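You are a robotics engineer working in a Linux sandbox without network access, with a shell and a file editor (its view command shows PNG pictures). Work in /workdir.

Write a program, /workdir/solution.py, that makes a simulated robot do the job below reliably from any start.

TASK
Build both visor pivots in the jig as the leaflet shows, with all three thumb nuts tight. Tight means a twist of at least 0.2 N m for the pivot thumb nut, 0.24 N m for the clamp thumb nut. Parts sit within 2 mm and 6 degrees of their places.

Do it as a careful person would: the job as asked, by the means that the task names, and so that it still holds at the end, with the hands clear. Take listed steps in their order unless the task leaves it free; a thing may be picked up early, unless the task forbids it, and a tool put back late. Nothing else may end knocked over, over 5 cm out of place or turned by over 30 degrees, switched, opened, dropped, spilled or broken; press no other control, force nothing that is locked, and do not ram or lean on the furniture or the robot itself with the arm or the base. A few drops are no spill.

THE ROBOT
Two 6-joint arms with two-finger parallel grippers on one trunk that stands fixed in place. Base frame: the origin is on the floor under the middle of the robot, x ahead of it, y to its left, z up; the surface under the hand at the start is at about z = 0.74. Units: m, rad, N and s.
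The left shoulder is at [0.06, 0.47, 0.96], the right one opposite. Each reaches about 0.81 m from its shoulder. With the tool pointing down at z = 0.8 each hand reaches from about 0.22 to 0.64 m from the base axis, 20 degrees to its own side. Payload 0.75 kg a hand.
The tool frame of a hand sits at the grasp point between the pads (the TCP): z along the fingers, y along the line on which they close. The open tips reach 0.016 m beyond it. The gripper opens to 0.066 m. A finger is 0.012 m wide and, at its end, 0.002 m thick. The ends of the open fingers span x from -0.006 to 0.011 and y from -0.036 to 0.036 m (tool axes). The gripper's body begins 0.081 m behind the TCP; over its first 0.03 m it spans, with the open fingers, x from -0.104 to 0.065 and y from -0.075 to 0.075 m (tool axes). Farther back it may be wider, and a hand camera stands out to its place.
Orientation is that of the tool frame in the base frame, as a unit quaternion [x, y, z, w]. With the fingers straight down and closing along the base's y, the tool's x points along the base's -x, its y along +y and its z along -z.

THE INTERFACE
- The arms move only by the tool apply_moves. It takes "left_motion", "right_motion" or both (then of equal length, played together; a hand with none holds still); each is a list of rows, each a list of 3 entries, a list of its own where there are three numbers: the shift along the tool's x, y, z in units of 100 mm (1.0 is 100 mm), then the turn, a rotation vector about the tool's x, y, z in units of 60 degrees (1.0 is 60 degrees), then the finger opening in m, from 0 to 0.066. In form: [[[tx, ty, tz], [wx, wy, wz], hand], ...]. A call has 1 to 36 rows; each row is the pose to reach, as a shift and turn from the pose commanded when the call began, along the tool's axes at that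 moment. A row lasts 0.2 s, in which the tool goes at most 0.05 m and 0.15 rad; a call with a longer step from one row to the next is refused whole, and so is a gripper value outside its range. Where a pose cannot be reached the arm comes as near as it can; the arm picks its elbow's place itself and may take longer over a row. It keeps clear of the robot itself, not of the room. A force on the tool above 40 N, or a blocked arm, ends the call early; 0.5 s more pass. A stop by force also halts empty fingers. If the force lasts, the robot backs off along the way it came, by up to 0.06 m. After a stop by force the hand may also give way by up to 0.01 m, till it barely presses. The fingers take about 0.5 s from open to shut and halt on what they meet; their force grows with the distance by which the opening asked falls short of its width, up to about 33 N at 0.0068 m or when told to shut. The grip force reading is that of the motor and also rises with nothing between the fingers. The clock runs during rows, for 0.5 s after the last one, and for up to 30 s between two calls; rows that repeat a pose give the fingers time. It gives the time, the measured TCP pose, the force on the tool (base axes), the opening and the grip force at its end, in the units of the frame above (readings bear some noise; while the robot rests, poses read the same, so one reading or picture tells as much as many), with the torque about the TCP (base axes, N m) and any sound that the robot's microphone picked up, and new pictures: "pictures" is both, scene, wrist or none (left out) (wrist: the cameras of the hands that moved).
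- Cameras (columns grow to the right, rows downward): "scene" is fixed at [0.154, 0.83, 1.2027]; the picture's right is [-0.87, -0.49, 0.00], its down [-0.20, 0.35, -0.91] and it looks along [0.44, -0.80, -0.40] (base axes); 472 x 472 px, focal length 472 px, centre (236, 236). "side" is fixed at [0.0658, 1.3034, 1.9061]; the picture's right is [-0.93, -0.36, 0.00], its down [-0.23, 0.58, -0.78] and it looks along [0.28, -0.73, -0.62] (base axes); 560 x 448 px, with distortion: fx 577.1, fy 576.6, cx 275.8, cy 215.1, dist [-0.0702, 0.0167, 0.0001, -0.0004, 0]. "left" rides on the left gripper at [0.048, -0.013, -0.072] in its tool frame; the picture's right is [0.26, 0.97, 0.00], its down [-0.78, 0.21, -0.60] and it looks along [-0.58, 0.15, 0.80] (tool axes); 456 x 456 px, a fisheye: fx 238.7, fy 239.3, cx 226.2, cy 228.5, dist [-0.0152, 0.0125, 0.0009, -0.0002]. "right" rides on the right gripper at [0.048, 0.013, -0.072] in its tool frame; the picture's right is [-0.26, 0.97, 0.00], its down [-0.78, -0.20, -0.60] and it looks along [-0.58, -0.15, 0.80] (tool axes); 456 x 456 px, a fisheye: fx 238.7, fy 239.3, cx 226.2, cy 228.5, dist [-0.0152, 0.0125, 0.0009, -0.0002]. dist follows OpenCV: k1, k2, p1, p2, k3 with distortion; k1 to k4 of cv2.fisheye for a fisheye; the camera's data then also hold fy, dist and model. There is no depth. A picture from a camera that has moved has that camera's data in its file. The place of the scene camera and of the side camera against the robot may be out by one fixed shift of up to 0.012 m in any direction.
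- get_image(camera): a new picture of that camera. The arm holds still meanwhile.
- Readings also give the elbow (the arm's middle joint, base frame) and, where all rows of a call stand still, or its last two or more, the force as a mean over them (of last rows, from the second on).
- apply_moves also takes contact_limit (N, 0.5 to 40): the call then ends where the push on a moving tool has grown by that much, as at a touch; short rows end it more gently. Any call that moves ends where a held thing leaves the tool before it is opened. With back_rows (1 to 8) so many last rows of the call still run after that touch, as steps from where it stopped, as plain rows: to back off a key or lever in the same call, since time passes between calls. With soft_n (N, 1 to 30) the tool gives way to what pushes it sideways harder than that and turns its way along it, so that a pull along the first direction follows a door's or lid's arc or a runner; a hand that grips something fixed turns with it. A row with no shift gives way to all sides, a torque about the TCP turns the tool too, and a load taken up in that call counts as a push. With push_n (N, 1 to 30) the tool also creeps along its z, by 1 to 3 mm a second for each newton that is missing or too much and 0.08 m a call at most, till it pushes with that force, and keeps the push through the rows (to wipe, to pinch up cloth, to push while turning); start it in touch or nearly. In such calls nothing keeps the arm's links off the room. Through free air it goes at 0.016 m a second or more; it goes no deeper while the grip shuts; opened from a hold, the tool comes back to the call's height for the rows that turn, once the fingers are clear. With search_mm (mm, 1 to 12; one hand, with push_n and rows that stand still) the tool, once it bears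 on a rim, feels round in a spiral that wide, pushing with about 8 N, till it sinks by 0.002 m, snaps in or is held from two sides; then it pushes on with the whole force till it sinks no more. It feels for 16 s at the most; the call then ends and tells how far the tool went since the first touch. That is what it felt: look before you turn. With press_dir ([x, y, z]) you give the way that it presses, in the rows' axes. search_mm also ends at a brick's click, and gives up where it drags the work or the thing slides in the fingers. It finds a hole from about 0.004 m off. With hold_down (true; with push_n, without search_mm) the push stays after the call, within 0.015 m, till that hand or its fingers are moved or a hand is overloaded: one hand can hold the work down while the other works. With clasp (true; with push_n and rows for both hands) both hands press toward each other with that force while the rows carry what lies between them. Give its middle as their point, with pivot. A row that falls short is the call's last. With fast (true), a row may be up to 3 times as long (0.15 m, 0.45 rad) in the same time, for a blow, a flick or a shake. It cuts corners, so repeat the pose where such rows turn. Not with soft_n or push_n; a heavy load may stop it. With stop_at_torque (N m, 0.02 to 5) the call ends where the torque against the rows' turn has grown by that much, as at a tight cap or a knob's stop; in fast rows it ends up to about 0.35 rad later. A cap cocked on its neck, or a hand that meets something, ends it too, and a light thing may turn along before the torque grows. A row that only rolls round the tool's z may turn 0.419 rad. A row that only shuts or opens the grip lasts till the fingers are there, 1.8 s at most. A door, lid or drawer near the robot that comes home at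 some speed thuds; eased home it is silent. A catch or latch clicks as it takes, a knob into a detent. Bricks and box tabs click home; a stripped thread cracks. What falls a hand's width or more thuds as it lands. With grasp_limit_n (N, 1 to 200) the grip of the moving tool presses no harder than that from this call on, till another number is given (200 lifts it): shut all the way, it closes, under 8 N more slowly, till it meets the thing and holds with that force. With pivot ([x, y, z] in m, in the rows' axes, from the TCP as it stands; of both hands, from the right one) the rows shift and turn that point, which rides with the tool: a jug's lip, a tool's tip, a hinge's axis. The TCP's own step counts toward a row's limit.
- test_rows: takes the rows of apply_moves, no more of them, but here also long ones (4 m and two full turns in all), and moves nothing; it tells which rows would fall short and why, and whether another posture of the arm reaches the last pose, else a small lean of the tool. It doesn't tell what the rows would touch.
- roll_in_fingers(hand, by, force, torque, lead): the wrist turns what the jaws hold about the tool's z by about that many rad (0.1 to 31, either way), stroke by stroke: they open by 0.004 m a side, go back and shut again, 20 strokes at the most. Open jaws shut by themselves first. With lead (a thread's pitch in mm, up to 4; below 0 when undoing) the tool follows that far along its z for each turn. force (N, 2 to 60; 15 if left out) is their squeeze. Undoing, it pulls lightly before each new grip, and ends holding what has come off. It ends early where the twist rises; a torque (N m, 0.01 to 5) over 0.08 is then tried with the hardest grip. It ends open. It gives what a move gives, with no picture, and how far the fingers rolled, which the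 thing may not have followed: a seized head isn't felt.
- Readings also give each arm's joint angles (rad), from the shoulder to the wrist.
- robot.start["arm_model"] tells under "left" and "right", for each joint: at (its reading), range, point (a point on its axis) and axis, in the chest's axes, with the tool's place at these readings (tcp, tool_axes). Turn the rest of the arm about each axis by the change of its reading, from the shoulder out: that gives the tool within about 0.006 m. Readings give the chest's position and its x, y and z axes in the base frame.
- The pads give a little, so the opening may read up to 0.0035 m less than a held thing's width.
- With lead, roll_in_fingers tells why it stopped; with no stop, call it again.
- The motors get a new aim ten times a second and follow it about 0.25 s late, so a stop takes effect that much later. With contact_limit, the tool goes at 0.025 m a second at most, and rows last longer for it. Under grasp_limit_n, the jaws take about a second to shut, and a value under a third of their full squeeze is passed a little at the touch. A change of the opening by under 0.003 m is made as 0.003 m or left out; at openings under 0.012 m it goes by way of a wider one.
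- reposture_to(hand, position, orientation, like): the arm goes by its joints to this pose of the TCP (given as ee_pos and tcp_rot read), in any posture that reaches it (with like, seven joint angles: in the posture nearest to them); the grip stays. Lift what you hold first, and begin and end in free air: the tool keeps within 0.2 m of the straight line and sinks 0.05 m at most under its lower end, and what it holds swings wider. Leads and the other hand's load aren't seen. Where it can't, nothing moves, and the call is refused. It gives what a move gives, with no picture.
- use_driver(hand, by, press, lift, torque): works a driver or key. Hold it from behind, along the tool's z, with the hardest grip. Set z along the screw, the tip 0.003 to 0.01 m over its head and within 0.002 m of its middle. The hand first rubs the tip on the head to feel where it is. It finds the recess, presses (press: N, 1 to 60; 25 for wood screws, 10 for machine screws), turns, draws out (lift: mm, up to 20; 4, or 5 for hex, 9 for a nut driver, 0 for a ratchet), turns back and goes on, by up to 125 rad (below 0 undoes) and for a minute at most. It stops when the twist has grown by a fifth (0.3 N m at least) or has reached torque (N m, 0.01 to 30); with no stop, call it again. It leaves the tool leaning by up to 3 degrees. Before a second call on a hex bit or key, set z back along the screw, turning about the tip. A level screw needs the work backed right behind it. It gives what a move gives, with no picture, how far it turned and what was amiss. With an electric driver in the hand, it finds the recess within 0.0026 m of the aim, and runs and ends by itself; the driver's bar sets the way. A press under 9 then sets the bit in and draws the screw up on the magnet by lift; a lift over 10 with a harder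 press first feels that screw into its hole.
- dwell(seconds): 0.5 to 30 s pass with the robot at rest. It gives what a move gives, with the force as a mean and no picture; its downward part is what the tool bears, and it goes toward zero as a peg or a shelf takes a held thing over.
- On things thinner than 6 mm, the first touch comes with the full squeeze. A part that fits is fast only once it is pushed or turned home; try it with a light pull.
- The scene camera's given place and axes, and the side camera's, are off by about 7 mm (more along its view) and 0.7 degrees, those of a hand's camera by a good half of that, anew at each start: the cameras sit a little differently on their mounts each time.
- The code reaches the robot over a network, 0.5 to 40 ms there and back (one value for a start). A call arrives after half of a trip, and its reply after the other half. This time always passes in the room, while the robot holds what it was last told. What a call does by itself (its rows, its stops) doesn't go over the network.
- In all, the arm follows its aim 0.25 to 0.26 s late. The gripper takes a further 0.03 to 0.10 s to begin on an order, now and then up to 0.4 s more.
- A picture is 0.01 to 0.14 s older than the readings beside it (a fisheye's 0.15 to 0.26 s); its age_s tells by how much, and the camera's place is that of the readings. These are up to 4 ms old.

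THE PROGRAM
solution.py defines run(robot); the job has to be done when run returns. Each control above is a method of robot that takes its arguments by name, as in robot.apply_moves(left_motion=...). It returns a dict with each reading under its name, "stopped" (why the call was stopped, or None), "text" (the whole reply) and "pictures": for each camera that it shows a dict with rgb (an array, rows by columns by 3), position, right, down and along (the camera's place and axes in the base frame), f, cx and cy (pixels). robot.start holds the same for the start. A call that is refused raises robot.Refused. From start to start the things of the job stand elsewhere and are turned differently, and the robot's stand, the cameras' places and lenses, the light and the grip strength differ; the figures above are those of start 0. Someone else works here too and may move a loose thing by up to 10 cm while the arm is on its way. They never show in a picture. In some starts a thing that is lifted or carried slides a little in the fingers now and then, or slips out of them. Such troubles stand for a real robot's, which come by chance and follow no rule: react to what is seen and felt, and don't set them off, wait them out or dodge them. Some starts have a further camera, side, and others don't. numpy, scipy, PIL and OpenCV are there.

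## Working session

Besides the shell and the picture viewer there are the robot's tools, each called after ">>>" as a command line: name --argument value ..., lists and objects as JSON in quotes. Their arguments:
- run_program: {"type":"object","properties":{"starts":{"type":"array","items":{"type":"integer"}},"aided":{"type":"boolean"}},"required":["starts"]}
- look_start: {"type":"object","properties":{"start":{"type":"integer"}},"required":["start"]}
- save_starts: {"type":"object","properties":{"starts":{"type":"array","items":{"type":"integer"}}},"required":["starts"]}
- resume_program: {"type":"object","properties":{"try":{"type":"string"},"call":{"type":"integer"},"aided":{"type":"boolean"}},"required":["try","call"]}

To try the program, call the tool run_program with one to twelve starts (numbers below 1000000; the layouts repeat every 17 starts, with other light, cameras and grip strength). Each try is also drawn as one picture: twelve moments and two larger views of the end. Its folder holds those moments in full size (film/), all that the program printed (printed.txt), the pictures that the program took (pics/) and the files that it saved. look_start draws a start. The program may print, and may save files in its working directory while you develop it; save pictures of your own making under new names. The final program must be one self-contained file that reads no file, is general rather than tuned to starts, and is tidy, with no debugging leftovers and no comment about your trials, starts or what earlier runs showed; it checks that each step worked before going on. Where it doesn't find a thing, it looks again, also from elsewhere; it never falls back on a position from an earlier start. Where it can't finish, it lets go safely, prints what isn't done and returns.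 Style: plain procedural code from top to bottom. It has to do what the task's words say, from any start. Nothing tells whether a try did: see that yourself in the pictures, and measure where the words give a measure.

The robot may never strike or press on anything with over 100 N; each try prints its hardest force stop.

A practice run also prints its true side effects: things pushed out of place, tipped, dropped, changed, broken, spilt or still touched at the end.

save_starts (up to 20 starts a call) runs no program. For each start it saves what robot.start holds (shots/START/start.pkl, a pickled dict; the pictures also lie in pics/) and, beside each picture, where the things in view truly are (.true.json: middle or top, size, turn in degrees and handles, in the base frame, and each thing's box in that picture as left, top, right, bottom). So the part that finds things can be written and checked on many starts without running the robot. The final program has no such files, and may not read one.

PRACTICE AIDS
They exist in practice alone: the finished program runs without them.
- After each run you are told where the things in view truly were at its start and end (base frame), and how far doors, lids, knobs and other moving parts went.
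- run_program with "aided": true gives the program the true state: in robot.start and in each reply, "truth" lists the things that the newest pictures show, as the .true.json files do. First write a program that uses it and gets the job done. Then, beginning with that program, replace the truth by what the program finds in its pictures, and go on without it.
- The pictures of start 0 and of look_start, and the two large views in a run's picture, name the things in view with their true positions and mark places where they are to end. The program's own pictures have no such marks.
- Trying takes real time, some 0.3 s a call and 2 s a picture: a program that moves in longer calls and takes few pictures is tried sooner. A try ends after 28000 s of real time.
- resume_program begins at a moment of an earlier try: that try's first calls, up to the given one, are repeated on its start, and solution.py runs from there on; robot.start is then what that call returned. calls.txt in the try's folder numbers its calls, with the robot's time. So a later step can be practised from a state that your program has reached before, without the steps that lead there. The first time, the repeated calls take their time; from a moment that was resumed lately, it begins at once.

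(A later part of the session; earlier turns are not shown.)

```bash
cd /workdir && cat src/c_cam.py src/e_part.py
```

```text
# ---------------------------------------------------------------- shapes

def circle(x, y, radius, count=20):
    angles = (np.arange(count) + 0.5) * 2 * np.pi / count
    return np.c_[np.cos(angles), np.sin(angles)] * radius / np.cos(np.pi / count) + [x, y]


def box(x0, x1, y0, y1):
    return np.array([[x1, y1], [x0, y1], [x0, y0], [x1, y0]], float)


def rounded(corners, radius):
    corners, points = np.array(corners, float), []
    for before, corner, after in zip(np.roll(corners, 1, 0), corners, np.roll(corners, -1, 0)):
        a, b = unit(corner - before), unit(after - corner)
        bend = np.arccos(a @ b)
        centre = corner - a * radius * np.tan(bend / 2) + radius * np.array([-a[1], a[0]])
        angles = np.arctan2(-a[0], a[1]) + bend * np.linspace(0, 1, 5)
        points += list(centre + radius * np.c_[np.cos(angles), np.sin(angles)])
    return np.array(points)


def solid(corners):
    """A convex body as its planes: rows (n, d) with n.p + d <= 0 inside."""
    return np.unique(ConvexHull(corners).equations.round(5), axis=0)


def depth_in(planes, points):
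    """How far points lie inside a convex body (below zero: outside)."""
    return -(points @ planes[:, :3].T + planes[:, 3]).max(-1)


def blocked(planes, points, eye):
    """Which of the sight lines from points to the eye pass through a convex body."""
    room = -(points @ planes[:, :3].T + planes[:, 3] + 0.15)
    rate = (eye - points) @ planes[:, :3].T
    t = room / np.where(abs(rate) < 1e-9, 1e-9, rate)
    return np.where(rate < 0, t, 0).max(1).clip(0) < np.where(rate >= 0, t, 1).min(1).clip(None, 1)


def prism(outline, bottom, top, weights=(1, 1, 0.5), tint=(0, 0, 0)):
    """An upright convex body, the weights of its top, upright and bottom edges, and the colour that sets it off."""
    return outline, bottom, top, weights, tint


def shape(prisms, holes=(), spacing=1.5, **facts):
    """A thing made of prisms, with holes (x, y, radius) through the first.

    Each point on its edges is a row: place, tangent, the normals of its two faces, weight, whether it shows only
    on the outline, and tint."""
    corners = [np.r_[np.c_[o, np.full(len(o), z0)], np.c_[o, np.full(len(o), z1)]] for o, z0, z1, _, _ in prisms]
    solids, up, rows = [solid(c) for c in corners], np.array([0, 0, 1.0]), []
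    for outline, z0, z1, weights, tint in prisms:
        ring = np.c_[outline, np.zeros(len(outline))]
        sides = np.roll(ring, -1, 0) - ring
        outward = np.cross(unit(sides), up)
        for j, (corner, side) in enumerate(zip(ring, sides)):
            count = max(1, round(norm(side) / spacing))
            for k in (np.arange(count) + 0.5) / count:
                rows.append(np.r_[corner + side * k + up * z1, unit(side), outward[j], up, weights[0], 0, tint])
                rows.append(np.r_[corner + side * k + up * z0, unit(side), outward[j], -up, weights[2], 0, tint])
            for z in np.arange(z0 + 1, z1, spacing):
                rows.append(np.r_[corner + up * z, up, outward[j], outward[j - 1], weights[1],
                                  outward[j] @ outward[j - 1] > 0.75, tint])
    rows = np.array([row for row in rows if row[12] > 0])
    for planes in solids:
        for sign in (0.3, -0.3):
            rows = rows[depth_in(planes, rows[:, :3] + sign * unit(rows[:, 6:9] - rows[:, 9:12])) < 0.15]
    for x, y, radius in holes:
        for rim in circle(0, 0, 1, 14):
            rim = unit(np.r_[rim, 0])
            for z, face in ((prisms[0][2], up), (prisms[0][1], -up)):
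                rows = np.r_[rows, [np.r_[[x, y, z] + rim * radius, np.cross(rim, up), face, face, 1.5, np.zeros(4)]]]
    corners = np.concatenate(corners)
    return dict(facts, solids=solids, edges=rows, corners=corners, hull=solid(corners), height=prisms[0][2],
                middle=(corners.min(0) + corners.max(0)) / 2 * [1, 1, 0] + up * prisms[0][2] / 2,
                size=norm(np.ptp(corners[:, :2], axis=0)) / 2 / (1.414 if facts.get('round') else 1))


def joined(things):
    """One rigid shape made of several (kind, pose, weight)."""
    edges, solids = [], []
    for kind, T, weight in things:
        rows = SHAPES[kind]['edges'].copy()
        rows[:, 12] *= weight
        rows[:, :12] = (rows[:, :12].reshape(-1, 3) @ T[:3, :3].T).reshape(-1, 12)
        rows[:, :3] += T[:3, 3]
        edges.append(rows)
        solids += [planes @ inv(T) for planes in SHAPES[kind]['solids']]
    return dict(edges=np.concatenate(edges), solids=solids)


def post(x, y, radius, bottom, top, weights=(1, 1, 0.5), tint=(0, 0, 0)):
    return prism(circle(x, y, radius, 12), bottom, top, weights, tint)


LIGHT, DARK, BRASS = (1, 1, 1), (-1, -1, -1), (1, 0.5, -1.5)
RED, ORANGE, YELLOW, TEAL, BLUE = (2, -1, -1), (2, 0, -2), (1, 1, -2), (-2, 1, 1), (-2, 0, 2)
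DECK = 19.0            # height of the jig's top
DOWELS = (37, -21, 2.8), (98, 2, 2.3)
PINS = (30, -16, 2.95), (50, -16, 1.9), (32, 2, 1.9), (47, 16, 2.4)
BODY = rounded([(60, 25), (-24, 28), (-24, -28), (60, -25)], 8)
SHAPES = dict(
    jig=shape([prism(box(-130, 130, -49.7, 49.7), 3, DECK, (1, 1, 0.3)), post(0, 0, 3.8, DECK, 42.6, (0.7, 0.7, 0.3))]
              + [post(x * side, y * side, radius, DECK, DECK + 6, (0.6, 0.6, 0.3), BRASS)
                 for x, y, radius in DOWELS for side in (1, -1)], spacing=3),
    plate=shape([prism(BODY, 0, 7.5, (1, 1, 1), DARK), prism(rounded(box(-44, -18, -10, 10), 3), 0, 7.5, tint=DARK),
                 post(0, 0, 6, 7.5, 16.6, (1, 0, 0), LIGHT), post(0, 0, 3, 16.6, 36.3, (0.7, 0.6, 0), LIGHT),
                 post(-17, 21, 3.4, 7.5, 17.3, (0.2, 0.2, 0), DARK), post(56, 0, 3.4, 7.5, 17.3, (0.1, 0.2, 0), DARK),
                 post(56, 0, 2, 17.3, 23.3, (0.6, 0.2, 0), LIGHT), prism(box(23, 34.5, 23.5, 25.6), 7.5, 11.5, (0, 0, 0))]
                + [post(x, y, radius, 7.5, 15.1, (1, 0, 0), LIGHT) for x, y, radius in PINS], spacing=2),
    clamp=shape([prism(circle(0, 0, 15.4, 48), 0, 16, tint=YELLOW)], [(0, 0, 4.5)], round=True),
    pawl=shape([prism(np.array([(6.7, 5.9), (-20.4, 5.9), (-33.3, 2), (-33.3, -2), (-20.4, -5.9), (6.7, -5.9)]), 0, 9,
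                      tint=ORANGE)], [(0, 0, 2.86)], spacing=1.2),
    buffer=shape([prism(circle(0, 0, 6.25, 28), 0, 8.5, tint=BLUE)], [(0, 0, 2.4)], round=True),
    catch=shape([prism(box(-8, 48, -6, 6), 0, 9, tint=RED), prism(box(36, 48, -6, 6), 9, 15.5, tint=RED)],
                [(0, 0, 3.2), (20, 0, 2.3)]),
    wheel=shape([prism(circle(0, 0, 17.8, 54), 0, 8.7)], [(0, 0, 6.35)], round=True),
    cover=shape([prism(BODY, 0, 7.5, tint=TEAL)], [(0, 0, 3.5), (56, 0, 2.35)], spacing=2),
    nut=shape([prism(circle(0, 0, 12.2, 44), 0, 11)], [(0, 0, 3.4)], round=True),
    board=shape([prism(box(-125, 125, -120, 120), 0, 8)], spacing=5))

# One finger, on the side of +y with its pad at y = 0: the blade and its root.
FINGER = [np.array([(x, y, z) for z, xs, ys in levels for x in xs for y in ys]) for levels in (
    [(TIP, (-0.7, 9), (0, 2.5)), (-38, (-20, 20), (5, 26))],
    [(-36, (-19, 20), (4, 28)), (-50, (-24, 29), (5, 42)), (-75, (-45, 20), (5, 60))])]


def fingertips():
    """The edges of the wide open fingers that stand out against the table."""
    rows, toward = [], np.array([0.5, 0, -0.87])
    for side in (1, -1):
        for a, b, out, count in (((9, 2.5, TIP), (14.3, 13.2, -10), (0.2, 0.2, 0.1), 20),
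                                 ((9, 0, TIP), (-0.7, 0, TIP), (0, -0.2, 0), 12),
                                 ((-0.7, 0, TIP), (-9.8, 2.5, -10), (0, -0.2, 0), 20)):
            a, b = (np.add(end, [0, OPEN / 2, 0]) * [1, side, 1] for end in (a, b))
            out = np.multiply(out, [1, side, 1])
            rows += [np.r_[a + (b - a) * k, unit(b - a), out + toward, out - toward, 1, 0, DARK]
                     for k in np.linspace(0.15, 0.9, count)]
    return dict(edges=np.array(rows), solids=[])


SHAPES['fingers'] = fingertips()


# ---------------------------------------------------------------- cameras

def picture_pose(picture):
    T = shift(*1000 * np.array(picture['position']))
    T[:3, :3] = Rotation.from_matrix(np.transpose([picture['right'], picture['down'], picture['along']])).as_matrix()
    return T


def take_view(hand):
    """The picture of this hand in the last reply, with all that is needed to place it."""
    if state['reply']['stopped'] or hand not in (state['reply'].get('pictures') or ()):
        set_fingers(hand, arms[hand]['opening'], pictures='wrist')
    picture = state['reply']['pictures'][hand]
    lens = picture['f'], picture.get('fy', picture['f']), picture['cx'], picture['cy'], np.array(picture['dist'])
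    return dict(hand=hand, rgb=np.array(picture['rgb']), lens=lens, q=read_joints(hand), gap=gap_of(hand))


def look_from(hand, goal):
    travel(hand, goal, rest=1, pictures='wrist')
    return take_view(hand)


def mount(hand, errors=None):
    errors = arms[hand]['errors'] if errors is None else errors
    return shift(*errors[6:9]) @ arms[hand]['mount'] @ turn(*errors[9:])


def view_tool(view):
    """Where the tool was. A view without joint angles is taken in the tool's own frame."""
    return np.eye(4) if view['q'] is None else forward(view['hand'], view['q'] + arms[view['hand']]['errors'][:6])


def camera(view):
    return view_tool(view) @ mount(view['hand'])


def project(view, points):
    """Pixels of points that are given in the camera's frame."""
    fx, fy, cx, cy, k = view['lens']
    r = np.maximum(np.hypot(points[..., 0], points[..., 1]), 1e-9)
    angle = np.arctan2(r, points[..., 2])
    scale = angle * np.polyval([k[3], k[2], k[1], k[0], 1], np.minimum(angle, 1.4) ** 2) / r
    return np.stack([fx * points[..., 0] * scale + cx, fy * points[..., 1] * scale + cy], -1)


def rays(view, pixels):
    """Directions, in the camera's frame, in which pixels look."""
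    fx, fy, cx, cy, k = view['lens']
    xy = (np.asarray(pixels, float) - [cx, cy]) / [fx, fy]
    bent = angle = np.maximum(norm(xy), 1e-9)
    for _ in range(4):
        angle = bent / np.polyval([k[3], k[2], k[1], k[0], 1], angle ** 2)
    return np.concatenate([xy * (np.sin(angle) / bent)[..., None], np.cos(angle)[..., None]], -1)


def on_level(view, pixels, z):
    """Where pixels see the level z."""
    C = camera(view)
    directions = rays(view, pixels) @ C[:3, :3].T
    return C[:3, 3] + directions * ((z - C[2, 3]) / np.minimum(directions[..., 2:], -0.02))


def prepare(view):
    """Adds to a view which of its pixels see past the hand, and the strength and direction of its edges."""
    if 'free' in view:
        return view
    rows, columns = view['rgb'].shape[:2]
    pixels = np.stack(np.meshgrid(np.arange(0.5, columns, 2), np.arange(0.5, rows, 2)), -1)
    M = mount(view['hand'])
    far = apply(M, 200 * rays(view, pixels.reshape(-1, 2)))
    hidden = (far[:, 2] < M[2, 3] + 35) | (norm(pixels - view['lens'][2:4]).ravel() > 250)
    for side in (1, -1):
        for piece in FINGER:
            hidden |= blocked(solid((piece + [0, view['gap'] / 2, 0]) * [1, side, 1]), far, M[:3, 3])
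    hidden = np.pad(hidden.reshape(pixels.shape[:2])[1:-1, 1:-1], 1, constant_values=True).astype(np.uint8)
    hidden = cv2.resize(hidden, (columns, rows), interpolation=cv2.INTER_NEAREST)
    view['free'] = cv2.dilate(hidden, cv2.getStructuringElement(cv2.MORPH_ELLIPSE, (7, 7))) == 0
    view['sharp'] = cv2.GaussianBlur(view['rgb'].astype(np.float32), (0, 0), 0.6)
    view['grain'] = edge_grain(view['sharp']) * view['free'][..., None]
    return view


def edge_grain(image):
    """For each pixel, (cos, sin) of twice the direction across its edge, as long as the edge is clear (0 to 1)."""
    image = cv2.GaussianBlur(image, (0, 0), 0.7)
    level = cv2.GaussianBlur(image.mean(2), (0, 0), 3)[..., None] + 25
    gx, gy = (cv2.Sobel(image, -1, *d) / 8 / level for d in ((1, 0), (0, 1)))
    grain = np.dstack([(gx * gx - gy * gy).sum(2), (2 * gx * gy).sum(2)])
    return grain / (norm(grain)[..., None] + 0.04 ** 2)


def sample(image, pixels, how=cv2.INTER_LINEAR):
    pixels = pixels.astype(np.float32)
    return cv2.remap(image, pixels[..., 0], pixels[..., 1], how)


def is_free(view, pixels):
    rows, columns = view['free'].shape
    return view['free'][pixels[..., 1].clip(0, rows - 1).astype(int), pixels[..., 0].clip(0, columns - 1).astype(int)]


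# ---------------------------------------------------------------- fitting shapes to pictures

def visible_edges(kind, T, view, others=(), C=None):
    """The rows of a shape's edges that a view shows, each tint turned into the fall in colour across its edge:
    from the thing to what lies behind it, or from a top to the darker wall under it."""
    C = camera(view) if C is None else C
    eye, rows = apply(inv(T), C[:3, 3]), SHAPES[kind]['edges']
    first, second = (((eye - rows[:, :3]) * rows[:, k:k + 3]).sum(1) > 0 for k in (6, 9))
    one, two = ((np.cross(rows[:, 3:6], rows[:, :3] - eye) * rows[:, k:k + 3]).sum(1, keepdims=True) for k in (6, 9))
    fall = np.where((first != second)[:, None], np.sign(one + two) * rows[:, 14:],
                    np.sign(one - two) * (rows[:, 11:12] > 0.9))
    rows = np.c_[rows[:, :14], fall][np.where(rows[:, 13] > 0, first != second, first | second)]
    for other, U in [(kind, T)] * (len(SHAPES[kind]['solids']) > 1) + list(others):
        points, eye = apply(inv(U) @ T, rows[:, :3]), apply(inv(U), C[:3, 3])
        rows = rows[~np.any([blocked(planes, points, eye) for planes in SHAPES[other]['solids']], 0)]
    return rows


def in_picture(rows, view, U):
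    """Pixels of edge points and the directions across their edges; U is the shape's pose to the camera."""
    pixels = project(view, apply(U, rows[:, :3]))
    along = unit(project(view, apply(U, rows[:, :3] + 0.1 * rows[:, 3:6])) - pixels)
    return pixels, np.c_[along[:, 1], -along[:, 0]]


def slide(kind, poses, view, radius, others=(), blur=1.0, level=True):
    """Slides each pose over the picture to where its edges match best: at its own height if level, else by turning
    it about the camera. Gives (score, pose), the best first."""
    grain = cv2.GaussianBlur(prepare(view)['grain'], (0, 0), blur)
    line = np.arange(-radius, radius + 0.1, max(1.0, blur))
    offsets = np.stack(np.meshgrid(line, line), -1).reshape(-1, 2)
    C, found = camera(view), []
    for T in poses:
        rows = visible_edges(kind, T, view, others, C)
        if len(rows) < 8:
            continue
        pixels, n = in_picture(rows, view, inv(C) @ T)
        wanted = np.c_[n[:, 0] ** 2 - n[:, 1] ** 2, 2 * n[:, 0] * n[:, 1]] * rows[:, 12:13]
        scores = np.einsum('pok,pk->o', sample(grain, pixels[:, None] + offsets), wanted) / rows[:, 12].sum()
        middle = np.median(pixels, 0).clip(0, view['free'].shape[::-1])
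        a, b = rays(view, [middle, middle + offsets[scores.argmax()]])
        if level:
            a, b = np.array([a, b]) @ C[:3, :3].T
            drop = apply(T, rows[:, :3])[:, 2].mean() - C[2, 3]
            found.append((scores.max(), shift(*(b / b[2] - a / a[2]) * drop) @ T))
        else:
            found.append((scores.max(), C @ turn(*np.cross(a, b)) @ inv(C) @ T))
    return sorted(found, key=lambda pair: -pair[0])


def find_edges(rows, view, U, reach):
    """For each edge point: its direction across, the pixel of the edge found within reach, and how clear that is."""
    pixels, n = in_picture(rows, view, U)
    line = np.arange(-reach - 1, reach + 1.01, 0.25)
    across = pixels[:, None] + line[:, None] * n[:, None]
    colours = sum(sample(view['sharp'], across + k * n[:, None, ::-1] * [1, -1], cv2.INTER_CUBIC) for k in (-0.6, 0.6))
    rise = (colours[:, 4:] - colours[:, :-4]) / (colours.mean((1, 2), keepdims=True) + 50)
    strength = norm(rise) * np.where((rise * rows[:, None, 14:]).sum(2) > 0, 0.35, 1)
    line, middle = line[3:-3], strength[:, 1:-1]
    merit = np.sqrt(middle) * (middle >= strength[:, 2:]) * (middle >= strength[:, :-2])
    merit = merit * np.exp(-0.5 * (line / reach) ** 2)
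    best, each = merit.argmax(1), np.arange(len(rows))
    a, b, c = (strength[each, best + k] for k in range(3))
    found = pixels + n * (line[best] + 0.25 * (0.5 * (a - c) / np.minimum(a - 2 * b + c, -1e-9)).clip(-1, 1))[:, None]
    free = is_free(view, pixels)
    return n, found, (merit.max(1) > 0) * free * b * b / (b * b + 0.045 ** 2), free


def fit(kind, T, views, spread, others=(), prior=None, reaches=(3, 2, 2, 1.5)):
    """Fits a shape's pose to the edges in views. spread: how far the pose may lie from prior, along its own axes.
    Each view after the first may be shifted a little against it.

    Gives the pose, a score from 0 to 1, the share of its edges in sight, and the information on the pose."""
    prior = T if prior is None else prior
    cameras = [camera(prepare(view)) for view in views]
    shifts = np.zeros((len(views), 3))
    firmness = np.diag(1 / np.square(np.r_[spread, [0.001] * 3, [0.8] * (3 * len(views) - 3)]))
    for reach in reaches:
        matches = []
        for k, (view, C) in enumerate(zip(views, cameras)):
            rows = visible_edges(kind, T, view, others, C)
            if len(rows):
                matches.append((k, view, rows) + find_edges(rows, view, inv(C) @ T @ shift(*shifts[k]), reach))
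        for _ in range(3):
            information, pull, sums = 0 * firmness, np.zeros(len(firmness)), np.full(3, 1e-6)
            for k, view, rows, n, found, clear, free in matches:
                U = inv(cameras[k]) @ T @ shift(*shifts[k])
                pixels = project(view, apply(U, rows[:, :3]))
                miss = ((found - pixels) * n).sum(1)
                G = 100 * ((project(view, apply(U, rows[:, :3] + 0.01 * np.eye(3)[:, None])) - pixels) * n).sum(2).T
                J = np.c_[G, np.cross(rows[:, :3], G), np.kron(np.eye(len(views))[k], G)]
                weight = rows[:, 12] * clear / (1 + (miss / (0.35 * reach)) ** 2) ** 2
                information += J.T @ (J * weight[:, None])
                pull += J.T @ (weight * miss)
                sums += rows[:, 12] @ np.c_[clear * np.exp(-miss ** 2), free, np.ones(len(rows))]
            d = np.linalg.solve(information + firmness, pull - firmness @ np.r_[unstep(inv(prior) @ T), shifts.ravel()])
            T, shifts = T @ step(d[:6]), shifts + d[6:].reshape(-1, 3)
    return dict(pose=T, score=sums[0] / max(sums[1], 15), seen=sums[1] / sums[2], information=information[:6, :6])


# ---------------------------------------------------------------- loose parts

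def middle_of(part):
    return apply(part['pose'], SHAPES[part['kind']]['middle'])


def lowest(kind, T):
    return apply(T, SHAPES[kind]['corners'])[:, 2].min()


def is_over(name, point, margin=0.0):
    reach = SHAPES['jig' if name == 'jig' else 'board']['corners'].max(0)[:2] + margin
    return (abs(apply(inv(state['things'][name]), point)[:2]) < reach).all()


def levels_at(point):
    """The heights at which a part may lie there."""
    if is_over('jig', point, 5):
        return TABLE + DECK + np.array([0, 9, 19, -DECK][:4 if len(state['built']) else 1])
    return [TABLE + 8 * any(is_over(hand, point) for hand in HANDS)]


def viewpoint(hand, point, distance, bearing, slant):
    """A pose from which the camera sees a point past the fingertips, looking by slant toward the bearing."""
    out = point - arms[hand]['shoulder']
    for lean in np.arange(0, 1.1, 0.06):
        for spin in (np.pi / 2, -np.pi / 2, np.pi) if point[0] > state['front'] + 270 else (0, np.pi / 2):
            T = shift(*point) @ turn(z=np.arctan2(out[1], out[0])) @ turn(y=-lean) \
                @ turn(slant * np.sin(bearing), -slant * np.cos(bearing)) @ turn(z=spin) @ DOWN \
                @ turn(y=0.2) @ shift(-36, 0, -distance)
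            if stretch(hand, T) < REACH - 6 and T[2, 3] > TABLE + 68 and posture(hand, T) is not None:
                return T
    raise Trouble('the %s hand cannot look at %s' % (hand, point.round()))


def attitudes(kind, any_way):
    """The ways in which a part may be turned: flat, or else also leaning on an edge, on its side or upside down."""
    yaws = [0] if SHAPES[kind].get('round') else np.radians(np.arange(0, 360, 10))
    if not any_way:
        return [turn(z=yaw) for yaw in yaws]
    if SHAPES[kind].get('round'):
        leans = [turn(z=a) @ turn(x=b) for a in np.radians(np.arange(0, 360, 30)) for b in (0.25, 0.5, 0.75)]
        return leans + [turn(z=a) @ turn(x=np.pi / 2) for a in np.radians(np.arange(0, 180, 15))]
    leans = [turn(y=0.3), turn(y=-0.3)]
    if SHAPES[kind]['size'] < 35:
        leans += [turn(x=a) for a in (0.6, -0.6, np.pi / 2)] + [turn(y=0.6), turn(y=-0.6)]
    else:
        leans += [turn(x=0.35), turn(x=-0.35)]
    if kind == 'catch':
        leans += [turn(x=-np.pi / 2), turn(x=np.pi) @ turn(y=-0.18)]
    return [turn(z=yaw) @ lean for yaw in yaws for lean in leans]


def guesses(kind, point, level, turns, views, radius):
    """The few poses near a point that match two views best."""
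    middle, found = SHAPES[kind]['middle'], []
    eyes = [camera(view)[:3, 3] for view in views]
    starts = [shift(*point[:2], level - lowest(kind, R @ shift(*-middle))) @ R @ shift(*-middle) for R in turns]
    for first, T in slide(kind, starts, views[0], radius, blur=1 + radius / 25)[:10]:
        for size in (1, 0.5) if SHAPES[kind]['size'] > 25 else ():
            nudges = np.r_[np.zeros((1, 3)), np.eye(3), -np.eye(3)] * [0.16, 0.12, 0.06] * size
            first, T = slide(kind, [T @ shift(*middle) @ turn(*d) @ shift(*-middle) for d in nudges], views[0], 4,
                             blur=1 + size)[0]
        second, U = slide(kind, [T], views[1], 18, blur=1.5)[0]
        a, b = (unit(apply(pose, middle) - eye) for pose, eye in zip((T, U), eyes))
        along = np.linalg.lstsq(np.transpose([a, -b]), eyes[1] - eyes[0], rcond=None)[0]
        miss = norm(eyes[0] + a * along[0] - eyes[1] - b * along[1])
        found.append((first + second / (1 + (miss / 4) ** 2),
                      shift(*eyes[0] + a * along[0] - apply(T, middle)) @ T))
    return [T for _, T in sorted(found, key=lambda pair: -pair[0])[:5]]


def measure(kind, point, views, radius):
    """The pose of a part near a point, and whether it lies flat."""
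    spread = [6, 6, 6, 0.3, 0.3, 0.001 if SHAPES[kind].get('round') else 0.3]
    results = []
    for any_way in (False, True):
        results += [fit(kind, T, views, spread, reaches=(4, 3, 2, 2, 1.5)) for level in levels_at(point)
                    for T in guesses(kind, point, level, attitudes(kind, any_way), views, radius)]
        best = max(results, key=lambda r: r['score'])
        best['flat'] = tilt_of(best['pose']) < 0.04 + 1 / SHAPES[kind]['size']
        if best['flat'] and best['score'] > 0.68:
            break
    T, middle = best['pose'], SHAPES[kind]['middle']
    best['raw'] = T  #D
    if best['flat']:
        T = flat(*apply(T, middle), yaw_of(T)) @ shift(*-middle)
    low = lowest(kind, T)
    if low < TABLE + 14 or not is_over('jig', apply(T, middle), SHAPES[kind]['size']):
        T = shift(z=TABLE + 8 * (low > TABLE + 4.5) - low) @ T
    return dict(best, pose=T)


def examine(part):
    """Takes a close look at a loose part from two sides, and from two more if that doesn't show it."""
    point = middle_of(part)
    hand = min(HANDS, key=lambda h: norm(point - arms[h]['shoulder']))
    use(hand)
    arms[hand]['opening'] = OPEN
    for bearings in ((1.3, -1.3), (-2.3, 0.7)):
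        views = [look_from(hand, viewpoint(hand, point, 70, bearing, 0.3)) for bearing in bearings]
        result = measure(part['kind'], point, views, 30)
        for view in views:  #D
            keep('examine', view, kind=part['kind'], pose=result['pose'], point=point)  #D
        note('examine', part['kind'], show(result['pose']), show(result['raw'])[[2, 4]], result['flat'], round(result['score'], 2))  #D
        if result['score'] > 0.45:
            return part.update(pose=result['pose'], flat=result['flat'])
    state['mistaken'].append(part)
    raise Trouble('the %s is not where it seemed to be' % part['kind'])
```

```bash
cd /workdir && cat src/f_grip.py src/dev.py
```

```text
# ---------------------------------------------------------------- planning grips and resting places

# For each part: where along it the pads take it, how high over its foot the fingertips end, its width there.
GRIPS = dict(plate=(13.5, 3.0, 53.3), clamp=(0, 5.5, 31.5), pawl=(-3, 3.5, 11.8), buffer=(0, 3.2, 12.5),
             catch=(13.5, 3.5, 12.0), wheel=(0, 3.3, 36.5), cover=(4, 2.8, 54.2), nut=(0, 4.2, 25.0))
CELL = 2.5
CORNER = np.array([150, -750])
TAKEN = 99


def use(hand):
    """Gets the other arm out of this hand's way."""
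    park(HANDS[hand == 'left'])


def standing(skip=None):
    """All that stands on the table, as (kind, pose)."""
    jig = state['things']['jig']
    return [('board', state['things'][hand]) for hand in HANDS] + [('jig', jig)] * (skip != 'jig') \
        + [(kind, jig @ T) for kind, T in state['built'] if skip != 'jig'] \
        + [(part['kind'], part['pose']) for part in state['loose'] if part is not skip]


def hand_points(opening):
    """Points on the fingers and on the gripper's body."""
    blade = FINGER[0].reshape(2, 2, 2, 3)
    blade = np.array([blade[0] + (blade[1] - blade[0]) * k for k in (0, 0.07, 0.2, 0.4, 0.7, 1)])
    points = np.concatenate([(blade[:, 0] + (blade[:, 1] - blade[:, 0]) * k).reshape(-1, 3) for k in (0, 0.5, 1)])
    points = points + [0, opening / 2, 0]
    return np.r_[points, points * [1, -1, 1], [(x, y, -81) for x in (-104, 0, 65) for y in (-75, 0, 75)]]


def room(T, opening, things):
    """How near the hand comes to the table or to these things."""
    points = apply(T, hand_points(opening))
    gaps = [points[:, 2].min() - TABLE]
    for kind, U in things:
        if norm(U[:2, 3] - T[:2, 3]) < 2 * SHAPES[kind]['size'] + 120:
            bodies = SHAPES[kind]['solids'] if is_over('jig', U[:3, 3]) else [SHAPES[kind]['hull']]
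            gaps += [-depth_in(planes, apply(inv(U), points)).max() for planes in bodies]
    return min(gaps)


def grip_on(kind, spin, pitch=0.0, roll=0.0, x=None, back=0.0):
    """The tool's pose in the part's frame. Nuts are taken on the tool's axis, all else in the middle of the pads."""
    pad = 0.5 if kind in ('nut', 'clamp') and not pitch else 4.0
    return flat(GRIPS[kind][0] if x is None else x, 0, GRIPS[kind][1] + 2.5, spin) @ DOWN @ turn(y=pitch) \
        @ turn(x=roll) @ shift(-pad, 0, 2.5 - TIP - back)


def spins(kind):
    return np.radians(np.arange(0, 360, 15 if SHAPES[kind].get('round') else 180))


def reachable(hand, T, limit=REACH - 10):
    """Whether the hand gets to a pose and to the place above it, with some turn of the wrist to spare."""
    if max(stretch(hand, T), stretch(hand, T @ shift(z=-30))) > limit:
        return False
    q = posture(hand, T)
    return q is not None and abs(q[5]) < HIGHEST[5] - 0.2


def free_opening(T, width, things):
    """The opening with which the hand best gets down to a grip, and the room that it then has."""
    openings = [min(OPEN, width + extra) for extra in (14, 10, 7)]
    return max(((o, min(2.5, room(T, o, things), (o - width) / 2 - 2.5)) for o in openings), key=lambda c: c[1])


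def floor_plan(skip):
    """The height of the free surfaces over the table, and TAKEN elsewhere."""
    plan = np.zeros((260, 600), np.uint8)
    for kind, T in standing(skip):
        outline = cv2.convexHull(cells_of(apply(T, SHAPES[kind]['corners']))[:, ::-1].astype(np.int32))
        cv2.fillConvexPoly(plan, outline, 8 if kind == 'board' else TAKEN)
    return plan


def cells_of(points):
    return np.round((points[..., :2] - CORNER) / CELL).astype(int).clip(0, (259, 599))


def footprint(kind, margin):
    """Points that cover a part's outline, widened by a margin."""
    low, high = SHAPES[kind]['corners'].min(0) - margin, SHAPES[kind]['corners'].max(0) + margin
    xs, ys = (np.linspace(a, b, int((b - a) / 7) + 2) for a, b in zip(low[:2], high[:2]))
    points = np.array([(x, y, 0) for x in xs for y in ys])
    return points[norm(points) < high[0] + 1] if SHAPES[kind].get('round') else points


def resting_places(part, takers):
    """Poses in which a part would lie flat and free where one of these hands reaches it from straight above."""
    kind, plan, front = part['kind'], floor_plan(part), state['front']
    sides = [state['things'][hand][1, 3] for hand in HANDS]
    grid = np.array([(x, y, 0) for x in np.arange(front + 30, front + 290, 8.0)
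                     for y in np.arange(sides[1] - 100, sides[0] + 100, 8.0)])
    far = np.min([norm((grid - arms[hand]['shoulder'])[:, :2]) for hand in takers], 0)
    grid, places = grid[(far < REACH - 24) & (far > 290)], []
    for margin in (24, 15):
        for yaw in np.radians(np.arange(0, 360, 15)):
            U = turn(z=yaw) @ shift(-GRIPS[kind][0])
            points = grid[:, None] + apply(U, footprint(kind, margin))
            heights = plan[tuple(np.moveaxis(cells_of(points), -1, 0))]
            good = (np.ptp(heights, axis=1) == 0) & (heights[:, 0] < TAKEN) & (points[..., 0].min(1) > front)
            cost = norm(grid[:, :2] - middle_of(part)[:2]) + 300 * (margin < 20)
            places += [(cost[k], shift(*grid[k, :2], TABLE + heights[k, 0].item()) @ U) for k in np.flatnonzero(good)]
    return np.array([T for _, T in sorted(places, key=lambda pair: pair[0])]).reshape(-1, 4, 4)


def rough_grips(part):
    """All ways to take a part as it lies, the plainest first: (tool in the part's frame, width)."""
    kind, found = part['kind'], []
    x, _, width = GRIPS[kind]
    places = [(spin, x, width, 0) for spin in spins(kind)]
    if kind in ('pawl', 'catch'):
        middle, length = SHAPES[kind]['middle'][0], np.ptp(SHAPES[kind]['corners'][:, 0])
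        places += [(spin, middle + d, width, 0.1) for spin in spins(kind) for d in (-5, 5)]
        places += [(spin + np.pi / 2, middle, length, 0.5) for spin in spins(kind)]
    if kind in ('plate', 'cover'):
        places += [(spin, other, width, 0.2) for spin in spins(kind) for other in (-8, 26, 42)]
    for spin, x, width, cost in places:
        for pitch in np.radians(np.arange(-135, 225, 7.5)):
            for roll in [0] + [k * 3 / width for k in (-1, 1)]:
                G = grip_on(kind, spin, pitch, roll, x)
                lean = tilt_of(part['pose'] @ G @ DOWN)
                if lean < 0.9:
                    found.append((cost + lean + tilt_of(G @ DOWN) + abs(roll) * width / 8, G, width))
    return [(G, width) for _, G, width in sorted(found, key=lambda c: c[0])]


def plan_move(part, takers):
    """A way to take a part and lay it down flat for one of the takers: (hand, grip, opening, tool at the end)."""
    things, grips = standing(part), rough_grips(part)
    nearest = sorted(HANDS, key=lambda h: norm(middle_of(part) - arms[h]['shoulder']))
    for goals in (resting_places(part, takers), resting_places(part, nearest[:1])):
        for needed in (2.0, 0.7):
            for hand in nearest:
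                for G, width in grips:
                    if stretch(hand, part['pose'] @ G) > REACH - 10:
                        continue
                    opening, gap = free_opening(part['pose'] @ G, width, things)
                    if gap < needed:
                        G = G @ shift(z=-1.5)
                        opening, gap = free_opening(part['pose'] @ G, width, things)
                    if gap < needed or not reachable(hand, part['pose'] @ G):
                        continue
                    end = way_down(hand, goals @ righted(part['kind'], G), opening, things)
                    if end is not None:
                        return hand, G, opening, end
    return None


def way_down(hand, ends, opening, things):
    """An early one of these poses of the tool that the hand reaches with room to let go, or None."""
    far = norm((ends @ [0, 0, -WRIST, 1])[:, :3] - arms[hand]['shoulder'])
    ends = ends[(far < REACH - 20) & (far > 300)][:200:5]
    return next((T for T in ends if reachable(hand, T) and room(T, opening, things) > 1), None)


def righted(kind, G):
    """The tool's pose to a resting place when it sets a part down as upright as the hand's lean allows."""
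    lean, pad = tilt_of(G @ DOWN), apply(G, [4, 0, TIP - 2.5])
    axis = unit(np.cross(G[:3, 2], [0, 0, -1]))
    U = shift(*pad) @ turn(*axis * max(0, lean - 0.8)) @ shift(*-pad)
    tips = apply(U @ G, hand_points(15))[:, 2].min()
    return shift(z=max(1 - lowest(kind, U), 2.2 - tips)) @ U @ G


# ---------------------------------------------------------------- taking and laying down

def settle_at(hand, goal, tolerance=1.2, **options):
    """Moves to a pose, and again while it has come to rest off it."""
    move(hand, goal, pace=14, rest=1, **options)
    gap = pose_gap(goal, tool(hand))
    note('   arrive', gap * [1, 1, 1, 1e3, 1e3, 1e3])  #D
    for _ in range(3):
        if abs(pose_gap(goal, tool(hand))[:3]).max() > tolerance:
            move(hand, goal, rest=1, **options)
            note('   again ', pose_gap(goal, tool(hand)) * [1, 1, 1, 1e3, 1e3, 1e3])  #D


def in_hand(hand, view, slack=1.0):
    """Fits the held part to a view of the fingers. Tells whether it is still there."""
    hold, view = arms[hand]['holds'], dict(prepare(view), q=None)
    kind, expected = hold['kind'], hold['pose']
    spread = np.array([2, 1, 0.5, 0.01, 0.03, 0.02]) * slack
    if SHAPES[kind].get('round'):
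        expected = expected @ turn(z=-yaw_of(DOWN @ expected))
        spread[5] = 0.001
    starts = [expected, slide(kind, [expected], view, 12)[0][1]]
    result = max((fit(kind, T, [view], spread, prior=expected) for T in starts), key=lambda r: r['score'])
    note('   in hand', kind, unstep(inv(expected) @ result['pose']) * [1, 1, 1, 1e3, 1e3, 1e3],  #D
         round(result['score'], 2), round(result['seen'], 2), 'gap %.1f' % gap_of(hand))  #D
    hold['pose'] = result['pose']
    return result['score'] > 0.35


def take(hand, part, G, opening):
    """Picks a part up with the grip G. Tells whether the hand has it."""
    kind = part['kind']
    use(hand)
    arms[hand]['opening'] = opening
    view = look_from(hand, part['pose'] @ G @ shift(z=-30))
    start = slide(kind, [part['pose']], view, 16)[0][1]
    result = fit(kind, start, [view], [4, 4, 0.1, 0.002, 0.002, 0.001 if SHAPES[kind].get('round') else 0.05])
    keep('hover', view, kind=kind, pose=result['pose'])  #D
    note('take', hand, kind, unstep(inv(part['pose']) @ result['pose']) * [1, 1, 1, 1e3, 1e3, 1e3],  #D
         round(result['score'], 2))  #D
    if result['score'] < 0.4:
        return False
    part['pose'] = result['pose']
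    settle_at(hand, part['pose'] @ G)
    set_fingers(hand, 0, pictures='wrist', grasp_limit_n=200)
    held = inv(tool(hand)) @ part['pose']
    held[1, 3] -= apply(held, [apply(G, [4, 0, TIP - 2.5])[0], 0, 5])[1]
    view = take_view(hand)
    arms[hand]['holds'] = dict(kind=kind, pose=held, gap=gap_of(hand))
    state['loose'] = [other for other in state['loose'] if other is not part]
    gripped = gap_of(hand) > 4 and in_hand(hand, view)
    keep('closed', view, kind=kind, held=arms[hand]['holds']['pose'])  #D
    if gripped:
        draw_back(hand)
    else:
        let_go(hand, opening)
    return gripped


def let_go(hand, opening):
    """Opens the fingers and draws them back from what they held."""
    if arms[hand]['holds']:
        release(hand)
    set_fingers(hand, min(OPEN, opening))
    draw_back(hand)


def put_down(hand, end, opening):
    travel(hand, end @ shift(z=-30))
    move(hand, end, pace=14, rest=1)
    let_go(hand, opening)


def lay_aside(part, takers):
    """Lays a part down flat and free, if it can be where one of the takers reaches it."""
    plan = plan_move(part, takers)
    if plan is None:
        raise Trouble('there is no way to take the %s' % part['kind'])
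    hand, G, opening, end = plan
    note('lay aside', hand, part['kind'], 'grip', show(G @ DOWN), 'to', show(end @ DOWN))  #D
    if take(hand, part, G, opening):
        put_down(hand, end, opening)


def free_hand(hand):
    """After a mishap: lays down what the hand holds, or lets go where it is, and lifts it clear."""
    hold = arms[hand]['holds']
    if hold:
        draw_back(hand)
        part, opening = dict(kind=hold['kind'], pose=tool(hand) @ hold['pose']), min(OPEN, hold['gap'] + 10)
        end = way_down(hand, resting_places(part, [hand]) @ righted(hold['kind'], inv(hold['pose'])), opening, standing())
        if end is None:
            raise Trouble('there is no room to lay down the %s' % hold['kind'])
        put_down(hand, end, opening)
    elif tool(hand)[2, 3] < CLEAR - 40:
        let_go(hand, gap_of(hand) + 9)


import pickle, time, traceback
LOG = []; TRUTH = {}; MOVES = []; SNAPS = {}
DBG = open('dbg.txt', 'w')
np.set_printoptions(suppress=True, precision=1, linewidth=220)
def note(*a):
    print('[%d %.0fs]' % (state.get('calls', 0), state['reply']['time']), *a, file=DBG, flush=True)
_call = call
def call(control, **arguments):
    state['calls'] = state.get('calls', 0) + 1
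    r = _call(control, **arguments)
    extra = [l for l in r['text'].split('\n') if not l.startswith(('left_', 'right_', 'time', 'chest', 'left joints', 'right joints', 'stops so far'))]
    if extra or r['stopped']: note('  >', control, extra)
    for t in r.get('truth') or []: pass
    return r
def keep(tag, view, **more):
    v = {k: view[k] for k in ('hand', 'q', 'gap', 'lens')}
    v['png'] = cv2.imencode('.png', view['rgb'])[1]
    LOG.append(dict(tag=tag, view=v, call=state['calls'], truth=state['reply'].get('truth'), **more))
_run = run
def run(robot):
    try:
        _run(robot)
    except Exception:
        traceback.print_exc(file=DBG); traceback.print_exc(limit=-2)
    s = dict(robot.start); s['pictures'] = {k: v for k, v in s['pictures'].items() if k in HANDS}
    pickle.dump(dict(start=s, log=LOG, moves=MOVES, snaps=SNAPS, arms=arms, state={k: v for k, v in state.items() if k not in ('robot', 'reply', 'views')}), open('log.pkl', 'wb'))
    DBG.flush()
NAMES={'back plate':'plate','ratchet wheel':'wheel','pawl':'pawl','buffer':'buffer','release catch':'catch','pivot cover':'cover','pivot thumb nut':'nut','clamp thumb nut':'clamp'}
OFF=dict(plate=8,cover=18,pawl=-13.3,catch=20)
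def show(T): return np.r_[T[:3,3],np.degrees(yaw_of(T)),np.degrees(tilt_of(T))]
def true_pose(t): return flat(t['centre'][0]*1e3,t['centre'][1]*1e3,t['foot_top_z'][0]*1e3,np.radians(t['yaw']))@shift(-OFF.get(NAMES.get(t['name']),0))
def true_parts():
    J=[true_pose(t) for t in TRUTH.values() if t['name']=='pivot jig'][0];d=state['things']['jig'][:3,3]-J[:3,3];out=[]
    for t in list(TRUTH.values())[::-1]:
        if t['name'] in NAMES and not any(p['kind']==NAMES[t['name']] and norm(p['pose'][:3,3]-true_pose(t)[:3,3])<110 for p in out):
            out.append(dict(kind=NAMES[t['name']],pose=shift(*d)@true_pose(t),flat=True))
    return out
def report(kind,side):
    L=state['reply'].get('truth') or [];J=[t for t in L if t['name']=='pivot jig']
    if not J: return
    J=true_pose(J[0])
    if abs(wrap(yaw_of(J)-yaw_of(state['things']['jig'])))>1.5: J=J@turn(z=np.pi)
    c=[(unstep(inv(J@place_of(kind,side))@true_pose(t))*[1,1,1,57.3,57.3,57.3],t['tilt']) for t in L if NAMES.get(t['name'])==kind]
    if c: note('TRUE',kind,side,*min(c,key=lambda d:norm(d[0][:3])))
def snap(label):
    SNAPS[state['calls']] = pickle.dumps((arms, {k: v for k, v in state.items() if k not in ('robot', 'reply', 'views')})); note('=====', label)
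```

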